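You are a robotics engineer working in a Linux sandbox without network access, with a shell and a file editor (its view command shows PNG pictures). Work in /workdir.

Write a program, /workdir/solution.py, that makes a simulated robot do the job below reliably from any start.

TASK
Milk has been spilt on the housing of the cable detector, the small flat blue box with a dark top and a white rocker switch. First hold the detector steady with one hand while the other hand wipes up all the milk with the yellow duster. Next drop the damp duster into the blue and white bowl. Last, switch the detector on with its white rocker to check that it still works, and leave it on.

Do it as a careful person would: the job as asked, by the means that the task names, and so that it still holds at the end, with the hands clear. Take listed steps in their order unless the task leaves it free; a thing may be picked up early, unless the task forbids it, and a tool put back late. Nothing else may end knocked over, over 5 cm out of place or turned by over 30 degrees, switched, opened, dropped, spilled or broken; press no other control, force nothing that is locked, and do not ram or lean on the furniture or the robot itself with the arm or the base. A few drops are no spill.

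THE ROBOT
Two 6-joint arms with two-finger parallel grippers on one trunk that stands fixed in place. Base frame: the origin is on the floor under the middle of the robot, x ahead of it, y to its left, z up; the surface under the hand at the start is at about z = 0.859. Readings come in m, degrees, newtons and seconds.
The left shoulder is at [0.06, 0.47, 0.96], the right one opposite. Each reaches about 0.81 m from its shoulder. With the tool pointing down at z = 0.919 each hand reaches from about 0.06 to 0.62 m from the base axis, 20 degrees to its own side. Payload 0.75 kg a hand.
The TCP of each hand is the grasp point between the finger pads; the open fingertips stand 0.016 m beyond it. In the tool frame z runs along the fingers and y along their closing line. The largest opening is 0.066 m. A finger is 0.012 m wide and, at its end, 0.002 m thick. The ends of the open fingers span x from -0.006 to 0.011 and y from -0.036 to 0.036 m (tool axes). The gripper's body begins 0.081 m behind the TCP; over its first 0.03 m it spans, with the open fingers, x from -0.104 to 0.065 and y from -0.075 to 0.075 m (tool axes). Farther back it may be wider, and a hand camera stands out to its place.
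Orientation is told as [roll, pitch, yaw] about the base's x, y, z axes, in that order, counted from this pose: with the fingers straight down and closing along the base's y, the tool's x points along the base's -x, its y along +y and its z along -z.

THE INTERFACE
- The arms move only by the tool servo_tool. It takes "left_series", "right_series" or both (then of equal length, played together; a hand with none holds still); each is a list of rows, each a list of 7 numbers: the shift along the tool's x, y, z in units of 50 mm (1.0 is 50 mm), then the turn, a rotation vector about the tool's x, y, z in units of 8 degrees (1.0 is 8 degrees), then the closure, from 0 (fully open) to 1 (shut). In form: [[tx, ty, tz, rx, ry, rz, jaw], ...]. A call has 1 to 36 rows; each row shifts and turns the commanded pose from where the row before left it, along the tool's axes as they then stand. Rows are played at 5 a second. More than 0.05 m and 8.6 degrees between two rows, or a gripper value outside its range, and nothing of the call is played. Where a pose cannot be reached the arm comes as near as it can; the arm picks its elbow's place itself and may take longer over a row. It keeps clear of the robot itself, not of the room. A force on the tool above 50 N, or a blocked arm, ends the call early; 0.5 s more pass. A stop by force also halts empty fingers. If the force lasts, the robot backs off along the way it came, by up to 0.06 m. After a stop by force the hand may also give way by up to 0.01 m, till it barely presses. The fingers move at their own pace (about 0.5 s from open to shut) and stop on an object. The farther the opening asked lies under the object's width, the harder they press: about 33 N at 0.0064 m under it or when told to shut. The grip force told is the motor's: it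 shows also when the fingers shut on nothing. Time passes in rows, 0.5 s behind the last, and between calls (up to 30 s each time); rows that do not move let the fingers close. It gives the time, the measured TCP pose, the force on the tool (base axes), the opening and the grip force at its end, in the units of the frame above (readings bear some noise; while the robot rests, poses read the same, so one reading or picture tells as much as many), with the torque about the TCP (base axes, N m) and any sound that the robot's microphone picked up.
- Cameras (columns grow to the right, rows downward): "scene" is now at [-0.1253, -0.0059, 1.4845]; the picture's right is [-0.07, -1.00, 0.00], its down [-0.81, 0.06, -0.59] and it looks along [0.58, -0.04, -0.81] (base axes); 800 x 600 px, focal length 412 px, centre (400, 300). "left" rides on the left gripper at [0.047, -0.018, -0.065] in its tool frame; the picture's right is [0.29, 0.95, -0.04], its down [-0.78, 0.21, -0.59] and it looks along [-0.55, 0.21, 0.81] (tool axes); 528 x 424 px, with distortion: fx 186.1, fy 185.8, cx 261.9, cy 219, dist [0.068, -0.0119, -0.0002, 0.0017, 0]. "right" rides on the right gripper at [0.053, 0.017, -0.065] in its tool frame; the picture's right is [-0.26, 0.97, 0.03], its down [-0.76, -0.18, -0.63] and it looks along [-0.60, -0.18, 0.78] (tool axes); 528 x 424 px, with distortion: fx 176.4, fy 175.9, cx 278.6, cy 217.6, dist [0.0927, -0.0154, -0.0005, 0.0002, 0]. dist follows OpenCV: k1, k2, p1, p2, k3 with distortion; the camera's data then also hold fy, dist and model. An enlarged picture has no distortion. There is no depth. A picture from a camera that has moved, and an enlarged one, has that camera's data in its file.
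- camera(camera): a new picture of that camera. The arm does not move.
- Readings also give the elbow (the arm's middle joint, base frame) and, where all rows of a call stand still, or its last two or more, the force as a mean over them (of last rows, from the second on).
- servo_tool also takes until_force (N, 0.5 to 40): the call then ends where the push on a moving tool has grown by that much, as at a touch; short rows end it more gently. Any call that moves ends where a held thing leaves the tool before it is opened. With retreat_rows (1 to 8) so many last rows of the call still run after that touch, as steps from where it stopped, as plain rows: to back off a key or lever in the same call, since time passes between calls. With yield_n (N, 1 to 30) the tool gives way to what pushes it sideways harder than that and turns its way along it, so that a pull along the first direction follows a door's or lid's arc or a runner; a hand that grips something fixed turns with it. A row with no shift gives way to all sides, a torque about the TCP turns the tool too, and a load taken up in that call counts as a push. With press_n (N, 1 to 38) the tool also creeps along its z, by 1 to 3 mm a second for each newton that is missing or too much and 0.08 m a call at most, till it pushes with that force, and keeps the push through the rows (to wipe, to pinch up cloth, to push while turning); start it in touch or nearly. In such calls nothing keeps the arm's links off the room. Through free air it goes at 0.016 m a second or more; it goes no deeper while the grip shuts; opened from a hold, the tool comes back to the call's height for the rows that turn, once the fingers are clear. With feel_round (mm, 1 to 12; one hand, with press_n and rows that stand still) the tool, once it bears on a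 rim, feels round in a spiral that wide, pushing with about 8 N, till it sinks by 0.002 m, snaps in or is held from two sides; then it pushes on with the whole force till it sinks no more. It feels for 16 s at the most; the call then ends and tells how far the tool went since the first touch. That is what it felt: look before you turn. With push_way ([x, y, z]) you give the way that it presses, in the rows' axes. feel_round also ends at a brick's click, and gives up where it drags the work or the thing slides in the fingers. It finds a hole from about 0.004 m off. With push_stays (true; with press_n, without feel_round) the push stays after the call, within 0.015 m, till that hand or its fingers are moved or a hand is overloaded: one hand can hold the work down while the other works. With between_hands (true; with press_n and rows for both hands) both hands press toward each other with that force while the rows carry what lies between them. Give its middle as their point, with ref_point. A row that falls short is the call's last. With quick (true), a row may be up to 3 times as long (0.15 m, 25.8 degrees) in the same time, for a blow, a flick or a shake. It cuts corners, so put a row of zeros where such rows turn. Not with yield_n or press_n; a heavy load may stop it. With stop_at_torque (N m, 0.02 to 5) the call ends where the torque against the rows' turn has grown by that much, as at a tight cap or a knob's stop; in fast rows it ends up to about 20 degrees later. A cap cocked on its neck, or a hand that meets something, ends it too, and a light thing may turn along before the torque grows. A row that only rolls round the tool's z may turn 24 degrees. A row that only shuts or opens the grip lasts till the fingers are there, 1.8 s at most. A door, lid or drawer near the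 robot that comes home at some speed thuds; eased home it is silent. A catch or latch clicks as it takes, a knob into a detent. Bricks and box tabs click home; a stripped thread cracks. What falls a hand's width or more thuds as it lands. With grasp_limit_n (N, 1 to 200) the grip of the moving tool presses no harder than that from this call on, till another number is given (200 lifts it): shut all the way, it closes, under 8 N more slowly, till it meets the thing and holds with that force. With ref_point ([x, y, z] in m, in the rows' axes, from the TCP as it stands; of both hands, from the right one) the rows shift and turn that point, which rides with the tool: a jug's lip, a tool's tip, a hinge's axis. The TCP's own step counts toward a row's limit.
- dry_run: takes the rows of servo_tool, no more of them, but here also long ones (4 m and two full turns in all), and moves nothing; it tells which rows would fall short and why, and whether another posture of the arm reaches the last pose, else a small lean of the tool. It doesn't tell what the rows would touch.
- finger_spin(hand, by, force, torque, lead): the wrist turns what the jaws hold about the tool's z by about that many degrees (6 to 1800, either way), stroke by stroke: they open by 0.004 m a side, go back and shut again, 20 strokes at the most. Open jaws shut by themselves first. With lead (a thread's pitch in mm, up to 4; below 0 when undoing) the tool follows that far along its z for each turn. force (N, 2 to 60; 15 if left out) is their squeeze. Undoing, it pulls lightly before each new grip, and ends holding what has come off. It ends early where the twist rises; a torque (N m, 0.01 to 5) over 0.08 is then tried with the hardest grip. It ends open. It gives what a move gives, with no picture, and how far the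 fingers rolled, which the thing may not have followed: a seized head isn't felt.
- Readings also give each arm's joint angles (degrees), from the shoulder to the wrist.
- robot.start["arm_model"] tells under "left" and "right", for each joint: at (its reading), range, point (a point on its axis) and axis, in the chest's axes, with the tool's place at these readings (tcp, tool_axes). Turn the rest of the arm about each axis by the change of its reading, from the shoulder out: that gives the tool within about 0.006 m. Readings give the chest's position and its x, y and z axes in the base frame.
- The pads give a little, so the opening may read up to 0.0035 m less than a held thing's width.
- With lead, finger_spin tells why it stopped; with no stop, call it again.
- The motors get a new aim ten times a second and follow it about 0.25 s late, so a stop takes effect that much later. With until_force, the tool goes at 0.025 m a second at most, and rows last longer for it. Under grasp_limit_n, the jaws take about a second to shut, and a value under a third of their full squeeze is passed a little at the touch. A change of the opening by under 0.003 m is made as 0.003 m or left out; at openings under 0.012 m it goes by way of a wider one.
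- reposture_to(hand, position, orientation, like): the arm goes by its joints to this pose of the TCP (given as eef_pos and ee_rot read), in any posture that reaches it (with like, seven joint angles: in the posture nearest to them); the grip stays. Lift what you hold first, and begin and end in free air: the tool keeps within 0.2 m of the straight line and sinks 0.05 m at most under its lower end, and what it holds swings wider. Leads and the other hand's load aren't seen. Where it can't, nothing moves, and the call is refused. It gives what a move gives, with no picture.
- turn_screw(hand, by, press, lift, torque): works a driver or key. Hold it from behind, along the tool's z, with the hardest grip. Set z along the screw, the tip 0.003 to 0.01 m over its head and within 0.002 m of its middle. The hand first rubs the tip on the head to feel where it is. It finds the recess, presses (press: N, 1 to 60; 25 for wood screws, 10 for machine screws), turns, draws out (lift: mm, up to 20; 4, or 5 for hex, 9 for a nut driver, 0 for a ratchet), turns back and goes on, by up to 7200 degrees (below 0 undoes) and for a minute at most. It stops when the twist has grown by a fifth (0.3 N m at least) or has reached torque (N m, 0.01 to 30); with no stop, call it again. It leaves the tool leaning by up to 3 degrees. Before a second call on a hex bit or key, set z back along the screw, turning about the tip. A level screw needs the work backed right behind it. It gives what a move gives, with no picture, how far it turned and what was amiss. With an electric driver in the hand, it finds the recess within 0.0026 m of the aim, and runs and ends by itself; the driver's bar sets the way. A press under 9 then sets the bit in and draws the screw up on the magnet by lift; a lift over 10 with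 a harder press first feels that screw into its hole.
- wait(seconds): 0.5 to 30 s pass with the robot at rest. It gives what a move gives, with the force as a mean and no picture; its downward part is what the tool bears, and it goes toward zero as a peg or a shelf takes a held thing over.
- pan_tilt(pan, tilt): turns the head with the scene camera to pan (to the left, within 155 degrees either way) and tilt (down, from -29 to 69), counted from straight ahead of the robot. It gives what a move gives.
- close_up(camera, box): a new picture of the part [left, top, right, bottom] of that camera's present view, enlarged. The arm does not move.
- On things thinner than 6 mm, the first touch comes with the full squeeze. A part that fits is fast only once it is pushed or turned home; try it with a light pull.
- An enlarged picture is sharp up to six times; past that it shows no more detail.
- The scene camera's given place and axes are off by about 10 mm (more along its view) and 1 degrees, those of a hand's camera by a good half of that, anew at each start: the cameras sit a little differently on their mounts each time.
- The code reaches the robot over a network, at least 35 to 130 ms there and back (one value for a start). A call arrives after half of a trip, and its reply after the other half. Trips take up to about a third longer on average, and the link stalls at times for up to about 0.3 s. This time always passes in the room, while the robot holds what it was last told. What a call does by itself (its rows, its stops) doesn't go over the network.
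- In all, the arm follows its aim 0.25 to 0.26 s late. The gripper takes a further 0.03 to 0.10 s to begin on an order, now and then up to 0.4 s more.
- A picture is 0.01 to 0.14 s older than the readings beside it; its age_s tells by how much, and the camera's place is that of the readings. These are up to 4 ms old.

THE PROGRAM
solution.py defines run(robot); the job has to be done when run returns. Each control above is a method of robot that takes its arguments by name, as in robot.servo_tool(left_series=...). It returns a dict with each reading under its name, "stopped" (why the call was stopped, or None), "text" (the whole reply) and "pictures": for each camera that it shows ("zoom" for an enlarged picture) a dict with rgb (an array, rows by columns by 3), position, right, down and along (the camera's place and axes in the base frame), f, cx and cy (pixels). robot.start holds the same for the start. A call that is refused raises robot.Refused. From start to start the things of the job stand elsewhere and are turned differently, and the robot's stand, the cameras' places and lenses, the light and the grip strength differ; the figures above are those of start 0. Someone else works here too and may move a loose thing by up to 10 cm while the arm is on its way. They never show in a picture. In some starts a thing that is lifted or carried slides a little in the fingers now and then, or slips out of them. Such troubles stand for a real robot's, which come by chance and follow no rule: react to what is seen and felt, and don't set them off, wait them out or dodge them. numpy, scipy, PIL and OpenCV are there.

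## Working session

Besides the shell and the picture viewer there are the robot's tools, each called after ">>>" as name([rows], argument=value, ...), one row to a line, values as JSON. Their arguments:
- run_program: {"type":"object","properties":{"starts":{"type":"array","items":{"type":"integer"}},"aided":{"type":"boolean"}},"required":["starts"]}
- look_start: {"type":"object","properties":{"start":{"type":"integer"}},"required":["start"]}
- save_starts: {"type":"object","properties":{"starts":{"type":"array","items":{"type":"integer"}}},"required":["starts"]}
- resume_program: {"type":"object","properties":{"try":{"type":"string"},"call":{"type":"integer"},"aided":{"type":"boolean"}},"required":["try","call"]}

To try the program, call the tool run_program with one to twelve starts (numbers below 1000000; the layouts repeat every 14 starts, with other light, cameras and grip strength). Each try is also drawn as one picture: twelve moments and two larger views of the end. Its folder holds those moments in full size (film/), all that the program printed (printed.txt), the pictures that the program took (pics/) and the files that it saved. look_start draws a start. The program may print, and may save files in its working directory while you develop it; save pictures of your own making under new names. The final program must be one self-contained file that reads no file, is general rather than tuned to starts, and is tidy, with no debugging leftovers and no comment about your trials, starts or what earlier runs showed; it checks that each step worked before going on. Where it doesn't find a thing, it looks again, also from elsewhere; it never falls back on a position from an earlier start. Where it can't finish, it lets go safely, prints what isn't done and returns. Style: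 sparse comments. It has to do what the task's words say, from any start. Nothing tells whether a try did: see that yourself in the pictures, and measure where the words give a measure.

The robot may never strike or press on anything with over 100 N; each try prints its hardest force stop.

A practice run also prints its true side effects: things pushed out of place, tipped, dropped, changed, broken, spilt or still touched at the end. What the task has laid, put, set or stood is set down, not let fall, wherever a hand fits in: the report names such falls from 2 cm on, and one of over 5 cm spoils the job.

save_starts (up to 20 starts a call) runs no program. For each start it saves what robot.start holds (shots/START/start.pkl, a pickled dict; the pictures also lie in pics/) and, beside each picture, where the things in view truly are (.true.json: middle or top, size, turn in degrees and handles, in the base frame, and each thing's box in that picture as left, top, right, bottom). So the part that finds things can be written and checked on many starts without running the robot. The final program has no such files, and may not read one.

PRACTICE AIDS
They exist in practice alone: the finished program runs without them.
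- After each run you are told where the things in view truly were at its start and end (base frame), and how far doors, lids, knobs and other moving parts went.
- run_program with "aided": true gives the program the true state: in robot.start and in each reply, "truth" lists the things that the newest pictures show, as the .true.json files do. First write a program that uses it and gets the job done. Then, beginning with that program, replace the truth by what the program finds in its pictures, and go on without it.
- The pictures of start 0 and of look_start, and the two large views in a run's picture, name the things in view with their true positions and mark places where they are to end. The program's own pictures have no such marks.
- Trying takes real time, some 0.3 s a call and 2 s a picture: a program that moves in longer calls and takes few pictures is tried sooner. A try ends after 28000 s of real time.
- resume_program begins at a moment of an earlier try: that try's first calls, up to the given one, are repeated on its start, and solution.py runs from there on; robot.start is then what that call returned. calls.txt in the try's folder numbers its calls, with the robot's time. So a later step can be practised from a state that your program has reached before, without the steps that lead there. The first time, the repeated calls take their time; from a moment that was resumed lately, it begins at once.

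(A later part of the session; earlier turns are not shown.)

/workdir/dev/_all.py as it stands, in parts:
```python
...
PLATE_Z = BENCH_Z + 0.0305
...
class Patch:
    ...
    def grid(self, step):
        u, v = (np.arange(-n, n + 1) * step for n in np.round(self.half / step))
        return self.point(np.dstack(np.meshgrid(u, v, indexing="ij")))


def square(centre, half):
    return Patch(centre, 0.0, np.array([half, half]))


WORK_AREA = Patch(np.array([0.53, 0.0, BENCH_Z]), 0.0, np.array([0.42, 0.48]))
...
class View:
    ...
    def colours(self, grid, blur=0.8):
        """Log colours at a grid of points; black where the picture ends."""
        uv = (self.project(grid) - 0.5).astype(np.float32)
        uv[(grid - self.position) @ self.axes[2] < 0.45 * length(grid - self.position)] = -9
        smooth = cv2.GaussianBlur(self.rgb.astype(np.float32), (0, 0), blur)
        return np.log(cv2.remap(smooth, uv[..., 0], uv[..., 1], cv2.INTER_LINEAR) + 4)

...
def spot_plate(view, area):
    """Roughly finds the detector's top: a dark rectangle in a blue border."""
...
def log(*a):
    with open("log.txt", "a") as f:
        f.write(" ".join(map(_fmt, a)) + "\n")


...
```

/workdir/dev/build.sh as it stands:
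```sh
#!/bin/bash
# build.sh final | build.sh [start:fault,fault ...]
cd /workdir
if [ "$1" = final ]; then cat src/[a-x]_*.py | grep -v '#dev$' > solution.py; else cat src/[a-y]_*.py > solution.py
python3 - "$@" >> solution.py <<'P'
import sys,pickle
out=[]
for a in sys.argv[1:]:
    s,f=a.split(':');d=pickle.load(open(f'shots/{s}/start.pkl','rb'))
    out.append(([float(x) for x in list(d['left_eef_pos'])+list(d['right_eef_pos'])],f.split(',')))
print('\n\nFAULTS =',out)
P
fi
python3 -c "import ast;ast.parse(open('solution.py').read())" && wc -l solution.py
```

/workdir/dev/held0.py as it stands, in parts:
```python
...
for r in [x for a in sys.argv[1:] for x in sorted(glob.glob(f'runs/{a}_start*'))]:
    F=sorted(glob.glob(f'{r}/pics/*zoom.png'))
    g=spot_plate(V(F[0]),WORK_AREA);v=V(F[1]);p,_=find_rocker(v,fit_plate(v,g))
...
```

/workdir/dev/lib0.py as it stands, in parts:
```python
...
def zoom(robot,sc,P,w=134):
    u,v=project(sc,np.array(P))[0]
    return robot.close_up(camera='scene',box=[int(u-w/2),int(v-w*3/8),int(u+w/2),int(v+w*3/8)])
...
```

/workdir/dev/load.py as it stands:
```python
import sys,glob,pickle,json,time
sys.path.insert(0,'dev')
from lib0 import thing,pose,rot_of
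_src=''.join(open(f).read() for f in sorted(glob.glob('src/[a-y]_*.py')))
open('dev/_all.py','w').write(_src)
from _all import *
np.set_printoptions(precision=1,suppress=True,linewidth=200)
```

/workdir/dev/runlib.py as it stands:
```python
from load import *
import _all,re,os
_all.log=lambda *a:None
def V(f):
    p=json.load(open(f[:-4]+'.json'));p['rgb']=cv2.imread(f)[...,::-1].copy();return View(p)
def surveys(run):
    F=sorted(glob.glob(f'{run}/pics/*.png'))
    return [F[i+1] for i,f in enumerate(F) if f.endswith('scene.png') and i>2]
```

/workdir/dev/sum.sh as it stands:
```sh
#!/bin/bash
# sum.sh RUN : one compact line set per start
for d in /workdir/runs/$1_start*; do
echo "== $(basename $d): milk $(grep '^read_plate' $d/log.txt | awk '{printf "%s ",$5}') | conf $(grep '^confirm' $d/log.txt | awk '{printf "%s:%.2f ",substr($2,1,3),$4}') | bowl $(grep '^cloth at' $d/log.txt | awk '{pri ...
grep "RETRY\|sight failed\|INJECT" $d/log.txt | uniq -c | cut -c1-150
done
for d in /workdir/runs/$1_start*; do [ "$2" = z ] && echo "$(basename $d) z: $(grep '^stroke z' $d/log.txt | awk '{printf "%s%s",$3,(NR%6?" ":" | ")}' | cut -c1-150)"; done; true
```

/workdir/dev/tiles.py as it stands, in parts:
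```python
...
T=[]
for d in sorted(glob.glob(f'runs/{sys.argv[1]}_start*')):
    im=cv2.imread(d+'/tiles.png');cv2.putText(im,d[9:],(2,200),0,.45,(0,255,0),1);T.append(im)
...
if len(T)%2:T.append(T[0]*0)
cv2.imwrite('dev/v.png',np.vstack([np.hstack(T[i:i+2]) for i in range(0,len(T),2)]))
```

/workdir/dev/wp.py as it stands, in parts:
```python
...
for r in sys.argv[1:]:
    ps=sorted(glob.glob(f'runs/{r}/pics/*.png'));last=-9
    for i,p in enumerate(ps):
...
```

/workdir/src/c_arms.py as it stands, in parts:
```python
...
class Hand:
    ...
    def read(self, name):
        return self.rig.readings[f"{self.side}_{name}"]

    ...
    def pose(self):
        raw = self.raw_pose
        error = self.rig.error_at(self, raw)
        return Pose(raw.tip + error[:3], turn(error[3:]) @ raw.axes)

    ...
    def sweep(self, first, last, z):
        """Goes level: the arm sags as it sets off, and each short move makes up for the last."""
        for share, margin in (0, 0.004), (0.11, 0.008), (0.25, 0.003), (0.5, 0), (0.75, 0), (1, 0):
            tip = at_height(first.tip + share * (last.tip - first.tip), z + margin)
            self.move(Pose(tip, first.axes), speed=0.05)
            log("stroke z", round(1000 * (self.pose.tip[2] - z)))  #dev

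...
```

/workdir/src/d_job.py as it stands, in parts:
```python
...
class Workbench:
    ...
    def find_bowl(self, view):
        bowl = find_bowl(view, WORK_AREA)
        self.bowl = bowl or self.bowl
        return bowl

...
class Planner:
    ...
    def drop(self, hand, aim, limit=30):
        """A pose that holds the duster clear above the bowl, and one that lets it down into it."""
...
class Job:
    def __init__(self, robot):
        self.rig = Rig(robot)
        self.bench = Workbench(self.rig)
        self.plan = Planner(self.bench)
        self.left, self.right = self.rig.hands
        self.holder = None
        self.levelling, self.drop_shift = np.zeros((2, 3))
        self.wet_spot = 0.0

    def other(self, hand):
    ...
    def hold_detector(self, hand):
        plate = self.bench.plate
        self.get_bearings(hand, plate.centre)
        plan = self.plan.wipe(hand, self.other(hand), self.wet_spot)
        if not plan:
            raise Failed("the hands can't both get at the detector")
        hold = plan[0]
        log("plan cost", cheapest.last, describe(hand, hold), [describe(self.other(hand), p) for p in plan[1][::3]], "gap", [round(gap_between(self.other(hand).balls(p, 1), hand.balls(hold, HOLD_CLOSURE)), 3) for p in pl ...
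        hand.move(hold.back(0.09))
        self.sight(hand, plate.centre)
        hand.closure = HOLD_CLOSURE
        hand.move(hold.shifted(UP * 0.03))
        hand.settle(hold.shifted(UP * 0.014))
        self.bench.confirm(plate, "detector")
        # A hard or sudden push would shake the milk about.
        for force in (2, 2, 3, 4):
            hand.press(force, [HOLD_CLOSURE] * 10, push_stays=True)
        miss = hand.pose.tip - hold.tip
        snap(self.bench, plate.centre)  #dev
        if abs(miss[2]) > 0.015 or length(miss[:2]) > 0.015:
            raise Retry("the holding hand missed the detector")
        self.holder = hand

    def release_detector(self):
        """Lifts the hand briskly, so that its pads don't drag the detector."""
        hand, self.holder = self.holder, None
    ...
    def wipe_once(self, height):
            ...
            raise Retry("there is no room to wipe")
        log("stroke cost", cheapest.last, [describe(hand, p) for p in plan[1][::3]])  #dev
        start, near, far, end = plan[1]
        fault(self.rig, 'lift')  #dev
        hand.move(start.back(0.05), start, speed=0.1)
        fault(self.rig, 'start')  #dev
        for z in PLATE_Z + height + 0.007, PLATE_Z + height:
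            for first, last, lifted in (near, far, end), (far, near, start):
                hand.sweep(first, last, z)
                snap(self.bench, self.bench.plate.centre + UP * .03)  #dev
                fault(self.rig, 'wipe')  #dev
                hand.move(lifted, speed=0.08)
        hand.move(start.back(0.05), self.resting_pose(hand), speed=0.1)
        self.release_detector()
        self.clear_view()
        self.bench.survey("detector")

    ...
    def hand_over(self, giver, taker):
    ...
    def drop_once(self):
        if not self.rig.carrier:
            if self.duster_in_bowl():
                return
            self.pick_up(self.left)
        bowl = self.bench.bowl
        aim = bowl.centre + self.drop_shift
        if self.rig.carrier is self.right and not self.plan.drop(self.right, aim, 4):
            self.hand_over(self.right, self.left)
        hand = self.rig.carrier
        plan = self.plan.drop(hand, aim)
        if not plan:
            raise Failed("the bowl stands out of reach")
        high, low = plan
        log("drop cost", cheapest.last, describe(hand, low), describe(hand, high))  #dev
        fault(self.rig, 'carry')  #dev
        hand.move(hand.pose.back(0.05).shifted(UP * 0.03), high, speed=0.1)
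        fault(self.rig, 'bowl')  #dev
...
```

```bash
cd /workdir && dev/sum.sh 020 z
```

```text
== 020_start10: milk 1218 20 20 0 0 0  | conf det:0.01 dus:0.02 det:0.01 bow:0.01 det:0.12  | bowl 0  | drop <r1.5  | chi 3 1 1 2 1 0 1 
== 020_start21: milk 1262 0 0 0  | conf det:0.01 dus:0.01 bow:0.01 det:0.02  | bowl 0  | drop <r1.1  | chi 2 3 4 1 4 
== 020_start22: milk 1204 0 0 0  | conf det:0.00 dus:0.01 bow:0.00 det:0.07  | bowl 0  | drop <l0.2  | chi 5 1 2 0 1 
== 020_start25: milk 1295 0 0 0  | conf det:0.01 dus:0.01 bow:0.02 det:0.04  | bowl 0  | drop <l0.3  | chi 3 3 2 2 2 
== 020_start29: milk 1283 0 0 0  | conf det:0.01 dus:0.01 bow:0.02 det:0.04  | bowl 0  | drop <l0.2  | chi 1 0 1 1 0 
== 020_start30: milk 1284 0 0 0  | conf det:0.01 dus:0.01 bow:0.02 det:0.04  | bowl 0  | drop <r1.5  | chi 1 2 1 1 
      1 sight failed left (92, 116)
== 020_start31: milk 1351 9 9 0 0 0  | conf det:0.00 dus:0.01 det:0.01 bow:0.02 det:0.03  | bowl 0  | drop <l1.2  | chi 3 1 1 0 0 0 0 
== 020_start32: milk 1300 0 0 0  | conf det:0.01 dus:0.01 bow:0.01 det:0.03  | bowl 0  | drop <l0.3  | chi 2 1 15 1 1 
== 020_start33: milk 1204 0 0 0  | conf det:0.01 dus:0.01 bow:0.01 det:0.04  | bowl 0  | drop <l0.6  | chi 3 1 1 0 3 
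== 020_start34: milk 1301 7 7 0 0 0  | conf det:0.01 dus:0.01 det:0.01 bow:0.02 det:0.01  | bowl 0  | drop <r3.5  | chi 5 9 4 2 1 7 2 
020_start10 z: 8 1 2 -1 0 0 | 0 5 3 0 0 1 | 30 2 2 -1 0 -2 | 5 0 4 0 0 0 | 3 1 3 0 0 0 | 6 -5 3 1 1 0 | 29 3 2 0 -1 0 | 5 0 4 1 -1 0 | 
020_start21 z: 12 8 -4 -2 -1 -1 | 14 3 2 0 0 -1 | 35 2 2 -1 -1 -1 | 10 5 3 -1 0 0 | 
020_start22 z: 6 6 3 0 0 -1 | 11 -1 3 0 1 1 | 29 7 3 -1 -1 0 | 12 3 4 1 0 1 | 
020_start25 z: 12 3 2 0 -1 0 | 13 7 4 1 1 1 | 34 3 2 0 1 -1 | 15 5 2 2 1 1 | 
020_start29 z: 8 4 3 -1 1 -1 | 4 -4 2 1 2 0 | 30 7 3 1 -2 0 | 4 -10 4 1 0 2 | 
020_start30 z: 12 0 -6 -6 -5 -5 | 37 7 3 -3 -5 -1 | 21 11 10 8 0 -3 | 24 17 8 0 -4 -3 | 
020_start31 z: 8 5 2 0 -1 0 | 6 2 4 2 2 1 | 24 9 3 0 0 -1 | 6 3 4 0 2 1 | 6 8 2 -1 2 -1 | 18 1 3 0 1 2 | 28 5 2 1 0 0 | 22 2 0 1 0 -1 | 
020_start32 z: 10 7 -4 -3 -5 -1 | 11 1 0 -2 -3 -1 | 33 2 -2 -2 -2 -4 | 14 2 -1 -3 -2 -2 | 
020_start33 z: 6 6 3 0 0 0 | -1 -1 3 1 2 1 | 26 8 3 1 -2 1 | 5 -7 4 1 1 0 | 
020_start34 z: 5 8 2 1 -1 -1 | 10 8 3 0 0 1 | 29 10 3 -2 -2 -1 | 12 5 3 1 1 1 | 9 3 3 -1 -1 0 | 10 6 2 2 0 1 | 30 7 2 1 -1 -1 | 14 4 3 1 1 2 | 
```

```bash
cd /workdir && cat > dev/ends.py <<'E'
from runlib import *
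# ends.py RUN : detector (with surroundings) and bowl at the last survey
t=[]
for r in sorted(glob.glob(f'runs/{sys.argv[1]}_start*')):
    F=sorted(glob.glob(f'{r}/pics/*.png'));i=max(k for k,f in enumerate(F) if f.endswith('scene.png'))
    s,z=V(F[i+1]),V(F[i+2]);g=spot_plate(s,WORK_AREA);b=find_bowl(s,WORK_AREA) or find_bowl(V(sorted(glob.glob(f'{r}/pics/*zoom.png'))[0]),WORK_AREA)
    def rect(v,p,h,n):
        im=(np.exp(v.colours(square(p,h).grid(2*h/n),.4))-4).clip(0,255).astype(np.uint8)
        return cv2.resize(im[::-1,::-1,::-1].copy(),(n,n))
    a=rect(z,g.centre,.105,260);c=rect(s,b.centre,.1,130)
    im=np.hstack([a,np.vstack([c,c*0])]);cv2.putText(im,r[5:],(262,150),0,.45,(0,255,255),1);t.append(im)
while len(t)%4:t.append(t[0]*0)
cv2.imwrite('dev/v.png',np.vstack([np.hstack(t[i:i+4]) for i in range(0,len(t),4)]))
E
python3 dev/ends.py 020
```

```text
(no output)
```

View /workdir/dev/v.png

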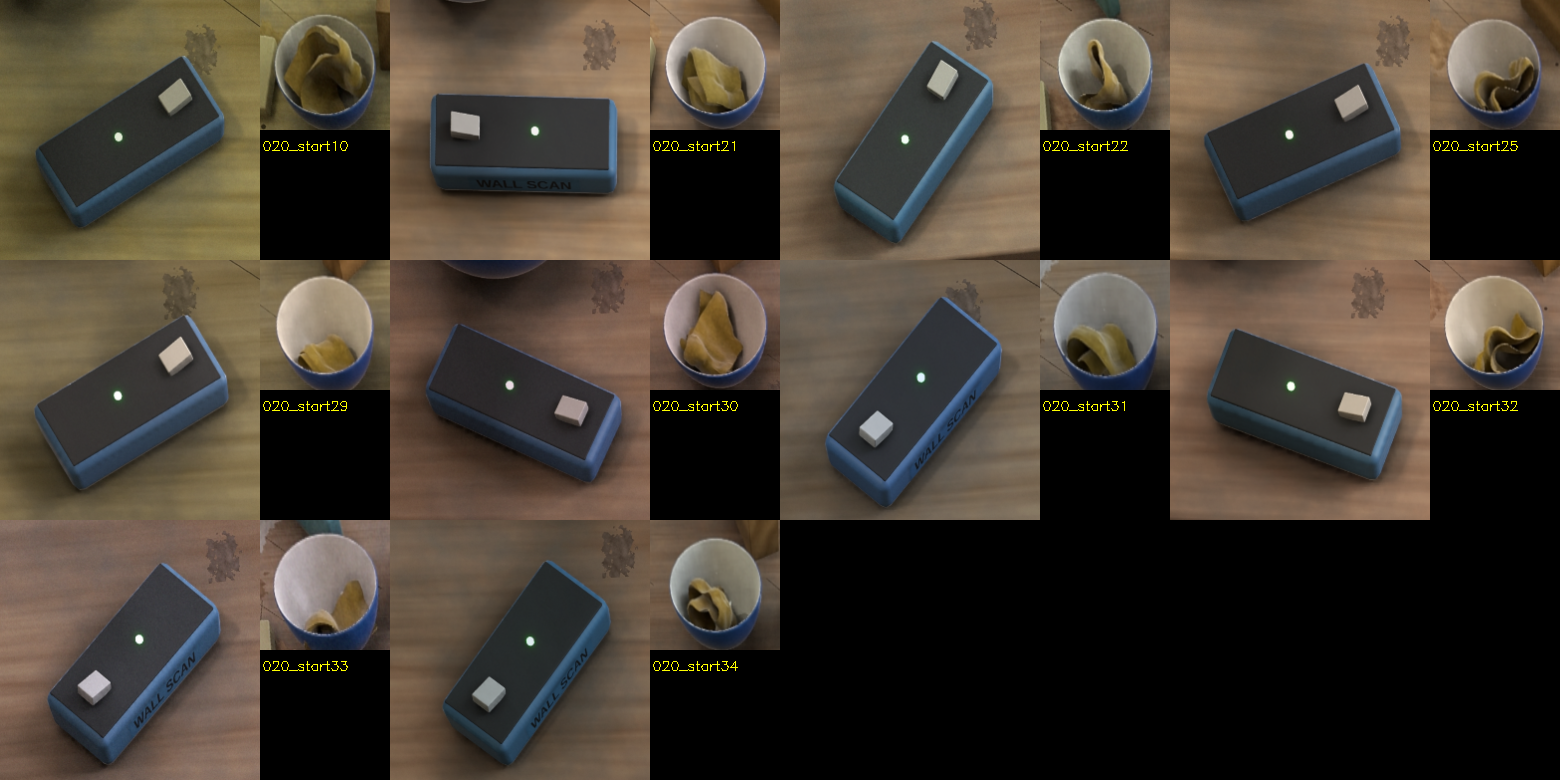

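```bash
cd /workdir && python3 - <<'E'
p='src/d_job.py';s=open(p).read()
def rep(a,b):
    global s
    assert s.count(a)==1,a
    s=s.replace(a,b)
rep('''        if self.rig.carrier is self.right and not self.plan.drop(self.right, aim, 4):
            self.hand_over(self.right, self.left)
''','''        self.drops += 1
        if self.rig.carrier is self.right:
            if self.drops > 2 or not self.plan.drop(self.right, aim, 4):
                self.hand_over(self.right, self.left)
''')
rep('''        self.wet_spot = 0.0
''','''        self.wet_spot, self.drops = 0.0, 0
''')
rep('''                hand.sweep(first, last, z)
''','''                hand.sweep(first, last, z)
                log("holder", round(1000 * (self.holder.pose.tip[2] - PLATE_Z)), round(self.holder.read("ft_force")[2]))  #dev
''')
rep('''        self.holder = hand

''','''        self.holder = hand
        log("holder", round(1000 * (self.holder.pose.tip[2] - PLATE_Z)), round(self.holder.read("ft_force")[2]))  #dev

''')
open(p,'w').write(s)
E
cat >> dev/sum.sh <<'E'
for d in /workdir/runs/$1_start*; do [ "$2" = h ] && echo "$(basename $d) holder: $(grep '^holder' $d/log.txt | awk '{printf "%s/%s ",$2,$3}') minz $(grep '^stroke z' $d/log.txt | awk '{print $3}' | sort -n | head -1)"; done; true
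E
dev/build.sh
```

```text
1416 solution.py
```

>>> run_program(starts=[35,36,37,38,39,40,41,42,43,44,45,46])

```text
start 35: the program ran to its end; ended at 158 s after 106 calls; force stops 0; side effects: none; picture: runs/021_start35/film.png
truly, at the start (base frame, m): yellow duster middle [0.297, -0.148, 0.867], its own corners [[0.257, -0.276, 0.867], [0.258, -0.275, 0.869], [0.27, -0.02, 0.869], [0.268, -0.018, 0.867]], 53% lying open; cable detector middle [0.316, 0.082, 0.881], turned -92.0 degrees; cereal bowl middle [0.483, 0.125, 0.9], turned 168.0 degrees; cable detector switch middle [0.317, 0.127, 0.9], turned to -12.0 degrees (shut -12.0, open 12.0); vice jaw middle [0.503, -0.3, 0.966], slid to 0.0 (shut 0.0, open 0.064); moisture meter middle [0.311, 0.461, 0.879], turned -53.0 degrees; moisture meter switch middle [0.283, 0.498, 0.896], turned to -12.0 degrees (shut -12.0, open 12.0); painted skirting length middle [0.558, 0.456, 0.877], turned -100.0 degrees; vice handle middle [0.529, -0.382, 0.91], turned to 0.0 degrees (shut 0.0, open 2880.0); oak block middle [0.653, 0.021, 0.908], turned 42.0 degrees
truly, at the end (base frame, m): yellow duster middle [0.494, 0.147, 0.895], its own corners [[0.48, 0.147, 0.876], [0.483, 0.146, 0.875], [0.485, 0.158, 0.878], [0.487, 0.159, 0.877]], 18% lying open; cable detector middle [0.315, 0.082, 0.881], turned -92.0 degrees; cereal bowl middle [0.483, 0.125, 0.9], turned 168.0 degrees; cable detector switch middle [0.317, 0.127, 0.9], turned to 12.0 degrees (shut -12.0, open 12.0); moisture meter switch middle [0.283, 0.498, 0.896], turned to -12.0 degrees (shut -12.0, open 12.0); moisture meter middle [0.311, 0.461, 0.879], turned -53.0 degrees; vice jaw middle [0.503, -0.3, 0.966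], slid to 0.0 (shut 0.0, open 0.064); pipe press trigger middle [0.344, 0.699, 1.02], slid to -0.0 (shut 0.0, open 0.008); vice handle middle [0.529, -0.382, 0.91], turned to 0.0 degrees (shut 0.0, open 2880.0); press jaw middle [0.283, 0.723, 1.066], slid to -0.0 (shut 0.0, open 0.018); pipe press middle [0.369, 0.702, 1.023], turned -178.0 degrees; painted skirting length middle [0.558, 0.456, 0.877], turned -100.0 degrees; pipe press battery middle [0.376, 0.7, 0.892], turned -178.0 degrees
truly, parts that move: cable detector switch turns from -12 (shut) to 12 (open) degrees: -12 at the start, -12 to 12 on the way, 12 at the end; vice jaw slides from 0 (shut) to 64 (open) mm: 0 at the start, 0 to 0 on the way, 0 at the end; moisture meter switch turns from -12 (shut) to 12 (open) degrees: -12 at the start, -12 to -12 on the way, -12 at the end; vice handle turns from 0 (shut) to 2880 (open) degrees: 0 at the start, 0 to 0 on the way, 0 at the end; pipe press trigger slides from 0 (shut) to 8 (open) mm: -0 at the start, -0 to -0 on the way, -0 at the end; press jaw slides from 0 (shut) to 18 (open) mm: -0 at the start, -0 to -0 on the way, -0 at the end
Done: the milk is wiped up, the duster is in the bowl and the detector is on.

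start 36: the program ran to its end; ended at 168 s after 112 calls; force stops 0; side effects: none; picture: runs/021_start36/film.png
truly, at the start (base frame, m): yellow duster middle [0.383, -0.153, 0.858], its own corners [[0.363, -0.285, 0.858], [0.363, -0.284, 0.859], [0.337, -0.03, 0.859], [0.335, -0.028, 0.858]], 53% lying open; cable detector middle [0.355, 0.083, 0.872], turned 147.0 degrees; cereal bowl middle [0.629, 0.203, 0.89], turned 1.0 degrees; cable detector switch middle [0.393, 0.058, 0.891], turned to -12.0 degrees (shut -12.0, open 12.0); moisture meter middle [0.308, 0.459, 0.87], turned -139.0 degrees; moisture meter switch middle [0.342, 0.489, 0.887], turned to -12.0 degrees (shut -12.0, open 12.0); vice jaw middle [0.61, -0.273, 0.957], slid to 0.0 (shut 0.0, open 0.064)
truly, at the end (base frame, m): yellow duster middle [0.614, 0.204, 0.891], its own corners [[0.597, 0.192, 0.868], [0.606, 0.202, 0.866], [0.607, 0.193, 0.874], [0.604, 0.197, 0.872]], 14% lying open; cable detector middle [0.357, 0.081, 0.872], turned 147.0 degrees; cereal bowl middle [0.629, 0.203, 0.89], turned 1.0 degrees; cable detector switch middle [0.395, 0.056, 0.891], turned to 12.0 degrees (shut -12.0, open 12.0); moisture meter middle [0.308, 0.459, 0.87], turned -139.0 degrees; moisture meter switch middle [0.342, 0.489, 0.887], turned to -12.0 degrees (shut -12.0, open 12.0); pipe press trigger middle [0.304, 0.692, 1.011], slid to -0.0 (shut 0.0, open 0.008); press jaw middle [0.24, 0.707, 1.057], slid to -0.0 (shut 0.0, open 0.018); pipe press middle [0.328, 0.699, 1.014], turned -169.0 degrees; pipe press battery middle [0.336, 0.698, 0.883], turned -169.0 degrees; vice jaw middle [0.61, -0.273, 0.957], slid to 0.0 (shut 0.0, open 0.064); painted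 skirting length middle [0.582, 0.525, 0.868], turned -84.0 degrees; vice handle middle [0.647, -0.35, 0.901], turned to 0.0 degrees (shut 0.0, open 2880.0)
truly, parts that move: cable detector switch turns from -12 (shut) to 12 (open) degrees: -12 at the start, -12 to 12 on the way, 12 at the end; moisture meter switch turns from -12 (shut) to 12 (open) degrees: -12 at the start, -12 to -12 on the way, -12 at the end; vice jaw slides from 0 (shut) to 64 (open) mm: 0 at the start, 0 to 0 on the way, 0 at the end; vice handle turns from 0 (shut) to 2880 (open) degrees: 0 at the start, 0 to 0 on the way, 0 at the end; pipe press trigger slides from 0 (shut) to 8 (open) mm: -0 at the start, -0 to -0 on the way, -0 at the end; press jaw slides from 0 (shut) to 18 (open) mm: -0 at the start, -0 to -0 on the way, -0 at the end
Done: the milk is wiped up, the duster is in the bowl and the detector is on.

start 37: the program ran to its end; ended at 157 s after 102 calls; force stops 0; side effects: none; picture: runs/021_start37/film.png
truly, at the start (base frame, m): yellow duster middle [0.288, -0.124, 0.87], its own corners [[0.247, -0.252, 0.87], [0.248, -0.251, 0.872], [0.262, 0.004, 0.872], [0.26, 0.006, 0.87]], 53% lying open; cable detector middle [0.323, 0.11, 0.884], turned 91.0 degrees; cereal bowl middle [0.499, 0.133, 0.9], turned 65.0 degrees; cable detector switch middle [0.324, 0.064, 0.903], turned to -12.0 degrees (shut -12.0, open 12.0); vice jaw middle [0.493, -0.278, 0.969], slid to 0.0 (shut 0.0, open 0.064); vice handle middle [0.518, -0.361, 0.913], turned to 0.0 degrees (shut 0.0, open 2880.0)
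truly, at the end (base frame, m): yellow duster middle [0.485, 0.142, 0.902], its own corners [[0.517, 0.16, 0.877], [0.521, 0.157, 0.878], [0.473, 0.115, 0.88], [0.473, 0.115, 0.879]], 16% lying open; cable detector middle [0.326, 0.104, 0.884], turned 91.0 degrees; cereal bowl middle [0.499, 0.133, 0.9], turned 65.0 degrees; cable detector switch middle [0.327, 0.059, 0.903], turned to 12.0 degrees (shut -12.0, open 12.0); moisture meter middle [0.318, 0.499, 0.882], turned -81.0 degrees; moisture meter switch middle [0.31, 0.544, 0.899], turned to -12.0 degrees (shut -12.0, open 12.0); vice jaw middle [0.493, -0.278, 0.969], slid to 0.0 (shut 0.0, open 0.064); vice handle middle [0.518, -0.361, 0.913], turned to 0.0 degrees (shut 0.0, open 2880.0); pipe press middle [0.368, 0.725, 1.026], turned -178.0 degrees; pipe press battery middle [0.375, 0.723, 0.895], turned -178.0 degrees; painted skirting length middle [0.591, 0.514, 0.88], turned -93.0 degrees
truly, parts that move: cable detector switch turns from -12 (shut) to 12 (open) degrees: -12 at the start, -12 to 12 on the way, 12 at the end; vice jaw slides from 0 (shut) to 64 (open) mm: 0 at the start, 0 to 0 on the way, 0 at the end; vice handle turns from 0 (shut) to 2880 (open) degrees: 0 at the start, 0 to 0 on the way, 0 at the end; moisture meter switch turns from -12 (shut) to 12 (open) degrees: -12 at the start, -12 to -12 on the way, -12 at the end
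Done: the milk is wiped up, the duster is in the bowl and the detector is on.

start 38: the program ran to its end; ended at 157 s after 103 calls; force stops 0; side effects: none; picture: runs/021_start38/film.png
truly, at the start (base frame, m): yellow duster middle [0.285, -0.175, 0.855], its own corners [[0.249, -0.304, 0.855], [0.25, -0.304, 0.856], [0.255, -0.048, 0.857], [0.253, -0.046, 0.855]], 53% lying open; cable detector middle [0.304, 0.053, 0.869], turned 123.0 degrees; cereal bowl middle [0.48, 0.135, 0.891], turned -91.0 degrees; cable detector switch middle [0.329, 0.015, 0.888], turned to -12.0 degrees (shut -12.0, open 12.0); vice jaw middle [0.496, -0.322, 0.954], slid to 0.0 (shut 0.0, open 0.064); oak block middle [0.607, 0.027, 0.896], turned -5.0 degrees; moisture meter middle [0.292, 0.453, 0.867], turned -63.0 degrees; vice handle middle [0.523, -0.403, 0.898], turned to 0.0 degrees (shut 0.0, open 2880.0); moisture meter switch middle [0.271, 0.495, 0.884], turned to -12.0 degrees (shut -12.0, open 12.0)
truly, at the end (base frame, m): yellow duster middle [0.498, 0.141, 0.878], its own corners [[0.473, 0.148, 0.864], [0.468, 0.122, 0.863], [0.48, 0.156, 0.863], [0.485, 0.149, 0.863]], 16% lying open; cable detector middle [0.306, 0.052, 0.869], turned 123.0 degrees; cereal bowl middle [0.48, 0.135, 0.891], turned -91.0 degrees; cable detector switch middle [0.33, 0.014, 0.888], turned to 12.0 degrees (shut -12.0, open 12.0); moisture meter switch middle [0.271, 0.495, 0.884], turned to -12.0 degrees (shut -12.0, open 12.0); moisture meter middle [0.292, 0.453, 0.867], turned -63.0 degrees; vice jaw middle [0.496, -0.322, 0.954], slid to 0.0 (shut 0.0, open 0.064); pipe press trigger middle [0.311, 0.672, 1.008], slid to -0.0 (shut 0.0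, open 0.008); pipe press middle [0.335, 0.677, 1.011], turned -176.0 degrees; vice handle middle [0.523, -0.403, 0.898], turned to 0.0 degrees (shut 0.0, open 2880.0); painted skirting length middle [0.551, 0.447, 0.865], turned -98.0 degrees; pipe press battery middle [0.343, 0.675, 0.88], turned -176.0 degrees
truly, parts that move: cable detector switch turns from -12 (shut) to 12 (open) degrees: -12 at the start, -12 to 12 on the way, 12 at the end; vice jaw slides from 0 (shut) to 64 (open) mm: 0 at the start, 0 to 0 on the way, 0 at the end; vice handle turns from 0 (shut) to 2880 (open) degrees: 0 at the start, 0 to 0 on the way, 0 at the end; moisture meter switch turns from -12 (shut) to 12 (open) degrees: -12 at the start, -12 to -12 on the way, -12 at the end; pipe press trigger slides from 0 (shut) to 8 (open) mm: -0 at the start, -0 to -0 on the way, -0 at the end; digital level switch turns from -12 (shut) to 12 (open) degrees: -12 at the start, -12 to -12 on the way, -12 at the end
Done: the milk is wiped up, the duster is in the bowl and the detector is on.

start 39: the program ran to its end; ended at 157 s after 104 calls; force stops 0; side effects: none; picture: runs/021_start39/film.png
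truly, at the start (base frame, m): yellow duster middle [0.291, -0.14, 0.866], its own corners [[0.248, -0.267, 0.865], [0.249, -0.266, 0.867], [0.268, -0.011, 0.867], [0.266, -0.009, 0.865]], 53% lying open; cable detector middle [0.312, 0.098, 0.879], turned 115.0 degrees; cereal bowl middle [0.51, 0.154, 0.897], turned 48.0 degrees; cable detector switch middle [0.331, 0.057, 0.898], turned to -12.0 degrees (shut -12.0, open 12.0); vice jaw middle [0.493, -0.298, 0.964], slid to 0.0 (shut 0.0, open 0.064); moisture meter middle [0.313, 0.471, 0.877], turned -115.0 degrees; vice handle middle [0.516, -0.38, 0.908], turned to 0.0 degrees (shut 0.0, open 2880.0)
truly, at the end (base frame, m): yellow duster middle [0.498, 0.154, 0.886], its own corners [[0.525, 0.15, 0.873], [0.53, 0.162, 0.873], [0.526, 0.15, 0.876], [0.527, 0.154, 0.875]], 19% lying open; cable detector middle [0.313, 0.096, 0.879], turned 115.0 degrees; cereal bowl middle [0.51, 0.154, 0.897], turned 48.0 degrees; cable detector switch middle [0.332, 0.056, 0.898], turned to 12.0 degrees (shut -12.0, open 12.0); moisture meter middle [0.313, 0.471, 0.877], turned -115.0 degrees; moisture meter switch middle [0.332, 0.513, 0.894], turned to -12.0 degrees (shut -12.0, open 12.0); vice jaw middle [0.493, -0.298, 0.964], slid to 0.0 (shut 0.0, open 0.064); vice handle middle [0.516, -0.38, 0.908], turned to 0.0 degrees (shut 0.0, open 2880.0); pipe press trigger middle [0.363, 0.705, 1.019], slid to -0.0 (shut 0.0, open 0.008); pipe press middle [0.388, 0.708, 1.021], turned -179.0 degrees; pipe press battery middle [0.395, 0.706, 0.89], turned -179.0 degrees; painted skirting length middle [0.6, 0.514, 0.875], turned -97.0 degrees
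truly, parts that move: cable detector switch turns from -12 (shut) to 12 (open) degrees: -12 at the start, -12 to 12 on the way, 12 at the end; vice jaw slides from 0 (shut) to 64 (open) mm: 0 at the start, 0 to 0 on the way, 0 at the end; vice handle turns from 0 (shut) to 2880 (open) degrees: 0 at the start, 0 to 0 on the way, 0 at the end; moisture meter switch turns from -12 (shut) to 12 (open) degrees: -12 at the start, -12 to -12 on the way, -12 at the end; pipe press trigger slides from 0 (shut) to 8 (open) mm: -0 at the start, -0 to -0 on the way, -0 at the end; digital level switch turns from -12 (shut) to 12 (open) degrees: -12 at the start, -12 to -12 on the way, -12 at the end
Done: the milk is wiped up, the duster is in the bowl and the detector is on.

start 40: the program ran to its end; ended at 172 s after 112 calls; force stops 0; side effects: none; picture: runs/021_start40/film.png
truly, at the start (base frame, m): yellow duster middle [0.432, -0.154, 0.865], its own corners [[0.406, -0.286, 0.864], [0.406, -0.285, 0.866], [0.392, -0.03, 0.866], [0.39, -0.028, 0.864]], 53% lying open; cable detector middle [0.428, 0.067, 0.878], turned -75.0 degrees; cereal bowl middle [0.615, 0.178, 0.897], turned -46.0 degrees; cable detector switch middle [0.416, 0.111, 0.897], turned to -12.0 degrees (shut -12.0, open 12.0); moisture meter middle [0.38, 0.477, 0.876], turned -58.0 degrees; moisture meter switch middle [0.356, 0.516, 0.893], turned to -12.0 degrees (shut -12.0, open 12.0); vice jaw middle [0.653, -0.285, 0.963], slid to 0.0 (shut 0.0, open 0.064)
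truly, at the end (base frame, m): yellow duster middle [0.598, 0.182, 0.9], its own corners [[0.581, 0.173, 0.875], [0.586, 0.185, 0.872], [0.591, 0.171, 0.875], [0.59, 0.172, 0.874]], 12% lying open; cable detector middle [0.428, 0.069, 0.878], turned -75.0 degrees; cereal bowl middle [0.615, 0.178, 0.897], turned -46.0 degrees; cable detector switch middle [0.416, 0.112, 0.897], turned to 12.0 degrees (shut -12.0, open 12.0); moisture meter switch middle [0.356, 0.516, 0.893], turned to -12.0 degrees (shut -12.0, open 12.0); moisture meter middle [0.38, 0.477, 0.876], turned -58.0 degrees; press jaw middle [0.331, 0.711, 1.064], slid to -0.0 (shut 0.0, open 0.018); pipe press trigger middle [0.394, 0.693, 1.018], slid to -0.0 (shut 0.0, open 0.008); pipe press middle [0.419, 0.699, 1.02], turned -172.0 degrees; pipe press battery middle [0.426, 0.698, 0.889], turned -172.0 degrees; vice jaw middle [0.653, -0.285, 0.963], slid to 0.0 (shut 0.0, open 0.064)
truly, parts that move: cable detector switch turns from -12 (shut) to 12 (open) degrees: -12 at the start, -12 to 12 on the way, 12 at the end; moisture meter switch turns from -12 (shut) to 12 (open) degrees: -12 at the start, -12 to -12 on the way, -12 at the end; vice jaw slides from 0 (shut) to 64 (open) mm: 0 at the start, 0 to 0 on the way, 0 at the end; pipe press trigger slides from 0 (shut) to 8 (open) mm: -0 at the start, -0 to -0 on the way, -0 at the end; press jaw slides from 0 (shut) to 18 (open) mm: -0 at the start, -0 to -0 on the way, -0 at the end; vice handle turns from 0 (shut) to 2880 (open) degrees: 0 at the start, 0 to 0 on the way, 0 at the end
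Done: the milk is wiped up, the duster is in the bowl and the detector is on.

start 41: the program ran to its end; ended at 247 s after 167 calls; force stops 0; side effects: none; picture: runs/021_start41/film.png
truly, at the start (base frame, m): yellow duster middle [0.335, -0.157, 0.867], its own corners [[0.306, -0.289, 0.866], [0.307, -0.288, 0.868], [0.297, -0.033, 0.868], [0.295, -0.03, 0.867]], 53% lying open; cable detector middle [0.352, 0.078, 0.88], turned -16.0 degrees; cereal bowl middle [0.604, 0.186, 0.899], turned -172.0 degrees; cable detector switch middle [0.309, 0.09, 0.899], turned to -12.0 degrees (shut -12.0, open 12.0); moisture meter middle [0.294, 0.476, 0.878], turned -49.0 degrees; moisture meter switch middle [0.263, 0.511, 0.895], turned to -12.0 degrees (shut -12.0, open 12.0); vice jaw middle [0.553, -0.291, 0.966], slid to 0.0 (shut 0.0, open 0.064)
truly, at the end (base frame, m): yellow duster middle [0.595, 0.198, 0.897], its own corners [[0.572, 0.183, 0.876], [0.577, 0.188, 0.874], [0.579, 0.16, 0.881], [0.578, 0.161, 0.88]], 18% lying open; cable detector middle [0.349, 0.081, 0.88], turned -16.0 degrees; cereal bowl middle [0.604, 0.186, 0.899], turned -172.0 degrees; cable detector switch middle [0.306, 0.093, 0.899], turned to 12.0 degrees (shut -12.0, open 12.0); moisture meter switch middle [0.263, 0.511, 0.895], turned to -12.0 degrees (shut -12.0, open 12.0); moisture meter middle [0.294, 0.476, 0.878], turned -49.0 degrees; vice jaw middle [0.553, -0.291, 0.966], slid to 0.0 (shut 0.0, open 0.064); pipe press middle [0.334, 0.696, 1.023], turned -173.0 degrees; vice handle middle [0.586, -0.371, 0.909], turned to 0.0 degrees (shut 0.0, open 2880.0); painted skirting length middle [0.546, 0.513, 0.876], turned -90.0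 degrees; pipe press battery middle [0.341, 0.694, 0.891], turned -173.0 degrees
truly, parts that move: cable detector switch turns from -12 (shut) to 12 (open) degrees: -12 at the start, -12 to 12 on the way, 12 at the end; moisture meter switch turns from -12 (shut) to 12 (open) degrees: -12 at the start, -12 to -12 on the way, -12 at the end; vice jaw slides from 0 (shut) to 64 (open) mm: 0 at the start, 0 to 0 on the way, 0 at the end; pipe press trigger slides from 0 (shut) to 8 (open) mm: -0 at the start, -0 to -0 on the way, -0 at the end; vice handle turns from 0 (shut) to 2880 (open) degrees: 0 at the start, 0 to 0 on the way, 0 at the end; digital level switch turns from -12 (shut) to 12 (open) degrees: -12 at the start, -12 to -12 on the way, -12 at the end
Done: the milk is wiped up, the duster is in the bowl and the detector is on.

start 42: the program ran to its end; ended at 164 s after 111 calls; force stops 0; side effects: none; picture: runs/021_start42/film.png
truly, at the start (base frame, m): yellow duster middle [0.359, -0.152, 0.86], its own corners [[0.333, -0.283, 0.86], [0.333, -0.283, 0.862], [0.318, -0.028, 0.862], [0.316, -0.026, 0.86]], 53% lying open; cable detector middle [0.364, 0.093, 0.874], turned 135.0 degrees; cereal bowl middle [0.566, 0.157, 0.891], turned 162.0 degrees; cable detector switch middle [0.396, 0.061, 0.893], turned to -12.0 degrees (shut -12.0, open 12.0); moisture meter middle [0.304, 0.455, 0.872], turned -98.0 degrees; vice jaw middle [0.58, -0.282, 0.959], slid to 0.0 (shut 0.0, open 0.064); moisture meter switch middle [0.31, 0.501, 0.889], turned to -12.0 degrees (shut -12.0, open 12.0)
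truly, at the end (base frame, m): yellow duster middle [0.541, 0.165, 0.882], its own corners [[0.537, 0.158, 0.868], [0.545, 0.171, 0.867], [0.545, 0.147, 0.869], [0.545, 0.15, 0.867]], 19% lying open; cable detector middle [0.367, 0.09, 0.874], turned 134.0 degrees; cereal bowl middle [0.566, 0.157, 0.891], turned 162.0 degrees; cable detector switch middle [0.399, 0.058, 0.893], turned to 12.0 degrees (shut -12.0, open 12.0); moisture meter middle [0.304, 0.455, 0.872], turned -98.0 degrees; moisture meter switch middle [0.31, 0.501, 0.889], turned to -12.0 degrees (shut -12.0, open 12.0); pipe press trigger middle [0.318, 0.695, 1.013], slid to -0.0 (shut 0.0, open 0.008); press jaw middle [0.255, 0.713, 1.059], slid to -0.0 (shut 0.0, open 0.018); pipe press middle [0.342, 0.701, 1.016], turned -172.0 degrees; vice jaw middle [0.58, -0.282, 0.959], slid to 0.0 (shut 0.0, open 0.064); painted skirting length middle [0.554, 0.49, 0.87], turned -90.0 degrees; pipe press battery middle [0.35, 0.7, 0.885], turned -172.0 degrees; vice handle middle [0.614, -0.361, 0.903], turned to 0.0 degrees (shut 0.0, open 2880.0)
truly, parts that move: cable detector switch turns from -12 (shut) to 12 (open) degrees: -12 at the start, -12 to 12 on the way, 12 at the end; vice jaw slides from 0 (shut) to 64 (open) mm: 0 at the start, 0 to 0 on the way, 0 at the end; moisture meter switch turns from -12 (shut) to 12 (open) degrees: -12 at the start, -12 to -12 on the way, -12 at the end; vice handle turns from 0 (shut) to 2880 (open) degrees: 0 at the start, 0 to 0 on the way, 0 at the end; pipe press trigger slides from 0 (shut) to 8 (open) mm: -0 at the start, -0 to -0 on the way, -0 at the end; press jaw slides from 0 (shut) to 18 (open) mm: -0 at the start, -0 to -0 on the way, -0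 at the end
Done: the milk is wiped up, the duster is in the bowl and the detector is on.

start 43: the program ran to its end; ended at 164 s after 111 calls; force stops 0; side effects: none; picture: runs/021_start43/film.png
truly, at the start (base frame, m): yellow duster middle [0.349, -0.091, 0.865], its own corners [[0.32, -0.222, 0.864], [0.32, -0.221, 0.866], [0.311, 0.034, 0.866], [0.31, 0.036, 0.865]], 53% lying open; cable detector middle [0.343, 0.124, 0.879], turned 121.0 degrees; cereal bowl middle [0.546, 0.168, 0.899], turned 57.0 degrees; cable detector switch middle [0.366, 0.085, 0.898], turned to -12.0 degrees (shut -12.0, open 12.0); vice jaw middle [0.567, -0.226, 0.964], slid to 0.0 (shut 0.0, open 0.064); moisture meter middle [0.306, 0.528, 0.877], turned -113.0 degrees; moisture meter switch middle [0.323, 0.571, 0.894], turned to -12.0 degrees (shut -12.0, open 12.0)
truly, at the end (base frame, m): yellow duster middle [0.546, 0.17, 0.906], its own corners [[0.525, 0.193, 0.873], [0.535, 0.215, 0.889], [0.512, 0.181, 0.878], [0.511, 0.183, 0.879]], 15% lying open; cable detector middle [0.344, 0.122, 0.879], turned 121.0 degrees; cereal bowl middle [0.546, 0.168, 0.899], turned 57.0 degrees; cable detector switch middle [0.367, 0.083, 0.898], turned to 12.0 degrees (shut -12.0, open 12.0); moisture meter middle [0.306, 0.528, 0.877], turned -113.0 degrees; moisture meter switch middle [0.323, 0.571, 0.894], turned to -12.0 degrees (shut -12.0, open 12.0); vice jaw middle [0.567, -0.226, 0.964], slid to 0.0 (shut 0.0, open 0.064); pipe press trigger middle [0.327, 0.757, 1.018], slid to -0.0 (shut 0.0, open 0.008); pipe press middle [0.352, 0.762, 1.021], turned -173.0 degrees; vice handle middle [0.599, -0.305, 0.908], turned to 0.0 degrees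 (shut 0.0, open 2880.0); painted skirting length middle [0.563, 0.548, 0.875], turned -92.0 degrees; pipe press battery middle [0.359, 0.761, 0.89], turned -173.0 degrees
truly, parts that move: cable detector switch turns from -12 (shut) to 12 (open) degrees: -12 at the start, -12 to 12 on the way, 12 at the end; vice jaw slides from 0 (shut) to 64 (open) mm: 0 at the start, 0 to 0 on the way, 0 at the end; moisture meter switch turns from -12 (shut) to 12 (open) degrees: -12 at the start, -12 to -12 on the way, -12 at the end; pipe press trigger slides from 0 (shut) to 8 (open) mm: -0 at the start, -0 to -0 on the way, -0 at the end; vice handle turns from 0 (shut) to 2880 (open) degrees: 0 at the start, 0 to 0 on the way, 0 at the end
Done: the milk is wiped up, the duster is in the bowl and the detector is on.

start 44: the program ran to its end; ended at 160 s after 101 calls; force stops 0; side effects: none; picture: runs/021_start44/film.png
truly, at the start (base frame, m): yellow duster middle [0.306, -0.14, 0.87], its own corners [[0.273, -0.27, 0.87], [0.273, -0.269, 0.871], [0.273, -0.014, 0.871], [0.271, -0.012, 0.87]], 53% lying open; cable detector middle [0.304, 0.102, 0.884], turned 66.0 degrees; cereal bowl middle [0.461, 0.121, 0.9], turned 99.0 degrees; cable detector switch middle [0.285, 0.061, 0.903], turned to -12.0 degrees (shut -12.0, open 12.0); vice jaw middle [0.519, -0.283, 0.969], slid to 0.0 (shut 0.0, open 0.064); moisture meter middle [0.276, 0.48, 0.882], turned -89.0 degrees; moisture meter switch middle [0.275, 0.527, 0.899], turned to -12.0 degrees (shut -12.0, open 12.0); oak block middle [0.666, 0.092, 0.911], turned -55.0 degrees
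truly, at the end (base frame, m): yellow duster middle [0.46, 0.137, 0.892], its own corners [[0.448, 0.155, 0.877], [0.446, 0.147, 0.877], [0.455, 0.156, 0.881], [0.457, 0.156, 0.88]], 18% lying open; cable detector middle [0.305, 0.097, 0.884], turned 66.0 degrees; cereal bowl middle [0.461, 0.121, 0.9], turned 99.0 degrees; cable detector switch middle [0.286, 0.057, 0.903], turned to 12.0 degrees (shut -12.0, open 12.0); moisture meter middle [0.276, 0.48, 0.882], turned -89.0 degrees; moisture meter switch middle [0.275, 0.527, 0.899], turned to -12.0 degrees (shut -12.0, open 12.0); vice jaw middle [0.519, -0.283, 0.969], slid to 0.0 (shut 0.0, open 0.064); pipe press trigger middle [0.314, 0.708, 1.023], slid to -0.0 (shut 0.0, open 0.008); vice handle middle [0.549, -0.363, 0.913], turned to 0.0 degrees (shut 0.0, open 2880.0); pipe press middle [0.339, 0.713, 1.026], turned -175.0 degrees; painted skirting length middle [0.556, 0.501, 0.88], turned -92.0 degrees; pipe press battery middle [0.346, 0.711, 0.895], turned -175.0 degrees
truly, parts that move: cable detector switch turns from -12 (shut) to 12 (open) degrees: -12 at the start, -12 to 12 on the way, 12 at the end; vice jaw slides from 0 (shut) to 64 (open) mm: 0 at the start, 0 to 0 on the way, 0 at the end; moisture meter switch turns from -12 (shut) to 12 (open) degrees: -12 at the start, -12 to -12 on the way, -12 at the end; vice handle turns from 0 (shut) to 2880 (open) degrees: 0 at the start, 0 to 0 on the way, 0 at the end; pipe press trigger slides from 0 (shut) to 8 (open) mm: -0 at the start, -0 to -0 on the way, -0 at the end
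Done: the milk is wiped up, the duster is in the bowl and the detector is on.

start 45: the program ran to its end; ended at 180 s after 114 calls; force stops 0; side effects: none; picture: runs/021_start45/film.png
truly, at the start (base frame, m): yellow duster middle [0.371, -0.173, 0.869], its own corners [[0.347, -0.305, 0.868], [0.347, -0.304, 0.87], [0.33, -0.049, 0.87], [0.328, -0.047, 0.869]], 53% lying open; cable detector middle [0.374, 0.045, 0.882], turned -38.0 degrees; cereal bowl middle [0.68, 0.183, 0.904], turned 80.0 degrees; cable detector switch middle [0.338, 0.073, 0.901], turned to -12.0 degrees (shut -12.0, open 12.0); moisture meter middle [0.315, 0.456, 0.88], turned -92.0 degrees; moisture meter switch middle [0.317, 0.502, 0.897], turned to -12.0 degrees (shut -12.0, open 12.0); vice jaw middle [0.594, -0.301, 0.967], slid to 0.0 (shut 0.0, open 0.064)
truly, at the end (base frame, m): yellow duster middle [0.669, 0.188, 0.897], its own corners [[0.664, 0.175, 0.877], [0.667, 0.23, 0.892], [0.67, 0.17, 0.879], [0.668, 0.17, 0.878]], 18% lying open; cable detector middle [0.373, 0.044, 0.882], turned -38.0 degrees; cereal bowl middle [0.68, 0.183, 0.904], turned 80.0 degrees; cable detector switch middle [0.338, 0.072, 0.901], turned to 12.0 degrees (shut -12.0, open 12.0); moisture meter middle [0.315, 0.456, 0.88], turned -92.0 degrees; moisture meter switch middle [0.317, 0.502, 0.897], turned to -12.0 degrees (shut -12.0, open 12.0); pipe press trigger middle [0.321, 0.673, 1.022], slid to -0.0 (shut 0.0, open 0.008); press jaw middle [0.258, 0.691, 1.068], slid to -0.0 (shut 0.0, open 0.018); pipe press middle [0.345, 0.68, 1.025], turned -171.0 degrees; vice jaw middle [0.594, -0.301, 0.967], slid to 0.0 (shut 0.0, open 0.064); pipe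 press battery middle [0.353, 0.678, 0.893], turned -171.0 degrees; painted skirting length middle [0.585, 0.508, 0.878], turned -87.0 degrees; vice handle middle [0.629, -0.379, 0.911], turned to 0.0 degrees (shut 0.0, open 2880.0)
truly, parts that move: cable detector switch turns from -12 (shut) to 12 (open) degrees: -12 at the start, -12 to 12 on the way, 12 at the end; moisture meter switch turns from -12 (shut) to 12 (open) degrees: -12 at the start, -12 to -12 on the way, -12 at the end; vice jaw slides from 0 (shut) to 64 (open) mm: 0 at the start, 0 to 0 on the way, 0 at the end; pipe press trigger slides from 0 (shut) to 8 (open) mm: -0 at the start, -0 to -0 on the way, -0 at the end; vice handle turns from 0 (shut) to 2880 (open) degrees: 0 at the start, 0 to 0 on the way, 0 at the end; press jaw slides from 0 (shut) to 18 (open) mm: -0 at the start, -0 to -0 on the way, -0 at the end; digital level switch turns from -12 (shut) to 12 (open) degrees: -12 at the start, -12 to -12 on the way, -12 at the end
Done: the milk is wiped up, the duster is in the bowl and the detector is on.

start 46: the program ran to its end; ended at 148 s after 100 calls; force stops 0; side effects: none; picture: runs/021_start46/film.png
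truly, at the start (base frame, m): yellow duster middle [0.337, -0.132, 0.855], its own corners [[0.294, -0.259, 0.854], [0.295, -0.258, 0.856], [0.313, -0.004, 0.856], [0.312, -0.001, 0.854]], 53% lying open; cable detector middle [0.348, 0.088, 0.868], turned 69.0 degrees; cereal bowl middle [0.532, 0.147, 0.887], turned 117.0 degrees; cable detector switch middle [0.332, 0.046, 0.887], turned to -12.0 degrees (shut -12.0, open 12.0); vice jaw middle [0.539, -0.29, 0.953], slid to 0.0 (shut 0.0, open 0.064); moisture meter middle [0.354, 0.5, 0.866], turned -97.0 degrees; moisture meter switch middle [0.36, 0.546, 0.883], turned to -12.0 degrees (shut -12.0, open 12.0)
truly, at the end (base frame, m): yellow duster middle [0.541, 0.156, 0.883], its own corners [[0.546, 0.162, 0.862], [0.532, 0.139, 0.862], [0.542, 0.18, 0.863], [0.544, 0.18, 0.862]], 15% lying open; cable detector middle [0.35, 0.082, 0.868], turned 69.0 degrees; cereal bowl middle [0.532, 0.147, 0.887], turned 117.0 degrees; cable detector switch middle [0.334, 0.04, 0.887], turned to 12.0 degrees (shut -12.0, open 12.0); moisture meter middle [0.354, 0.5, 0.866], turned -97.0 degrees; moisture meter switch middle [0.36, 0.546, 0.883], turned to -12.0 degrees (shut -12.0, open 12.0); vice jaw middle [0.539, -0.29, 0.953], slid to 0.0 (shut 0.0, open 0.064); vice handle middle [0.563, -0.372, 0.897], turned to 0.0 degrees (shut 0.0, open 2880.0); pipe press trigger middle [0.407, 0.713, 1.008], slid to -0.0 (shut 0.0, open 0.008); pipe press middle [0.432, 0.716, 1.01], turned -179.0 degrees; pipe press battery middle [0.439, 0.714, 0.879], turned -179.0 degrees
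truly, parts that move: cable detector switch turns from -12 (shut) to 12 (open) degrees: -12 at the start, -12 to 12 on the way, 12 at the end; vice jaw slides from 0 (shut) to 64 (open) mm: 0 at the start, 0 to 0 on the way, 0 at the end; moisture meter switch turns from -12 (shut) to 12 (open) degrees: -12 at the start, -12 to -12 on the way, -12 at the end; vice handle turns from 0 (shut) to 2880 (open) degrees: 0 at the start, 0 to 0 on the way, 0 at the end; pipe press trigger slides from 0 (shut) to 8 (open) mm: -0 at the start, -0 to -0 on the way, -0 at the end
Done: the milk is wiped up, the duster is in the bowl and the detector is on.
```

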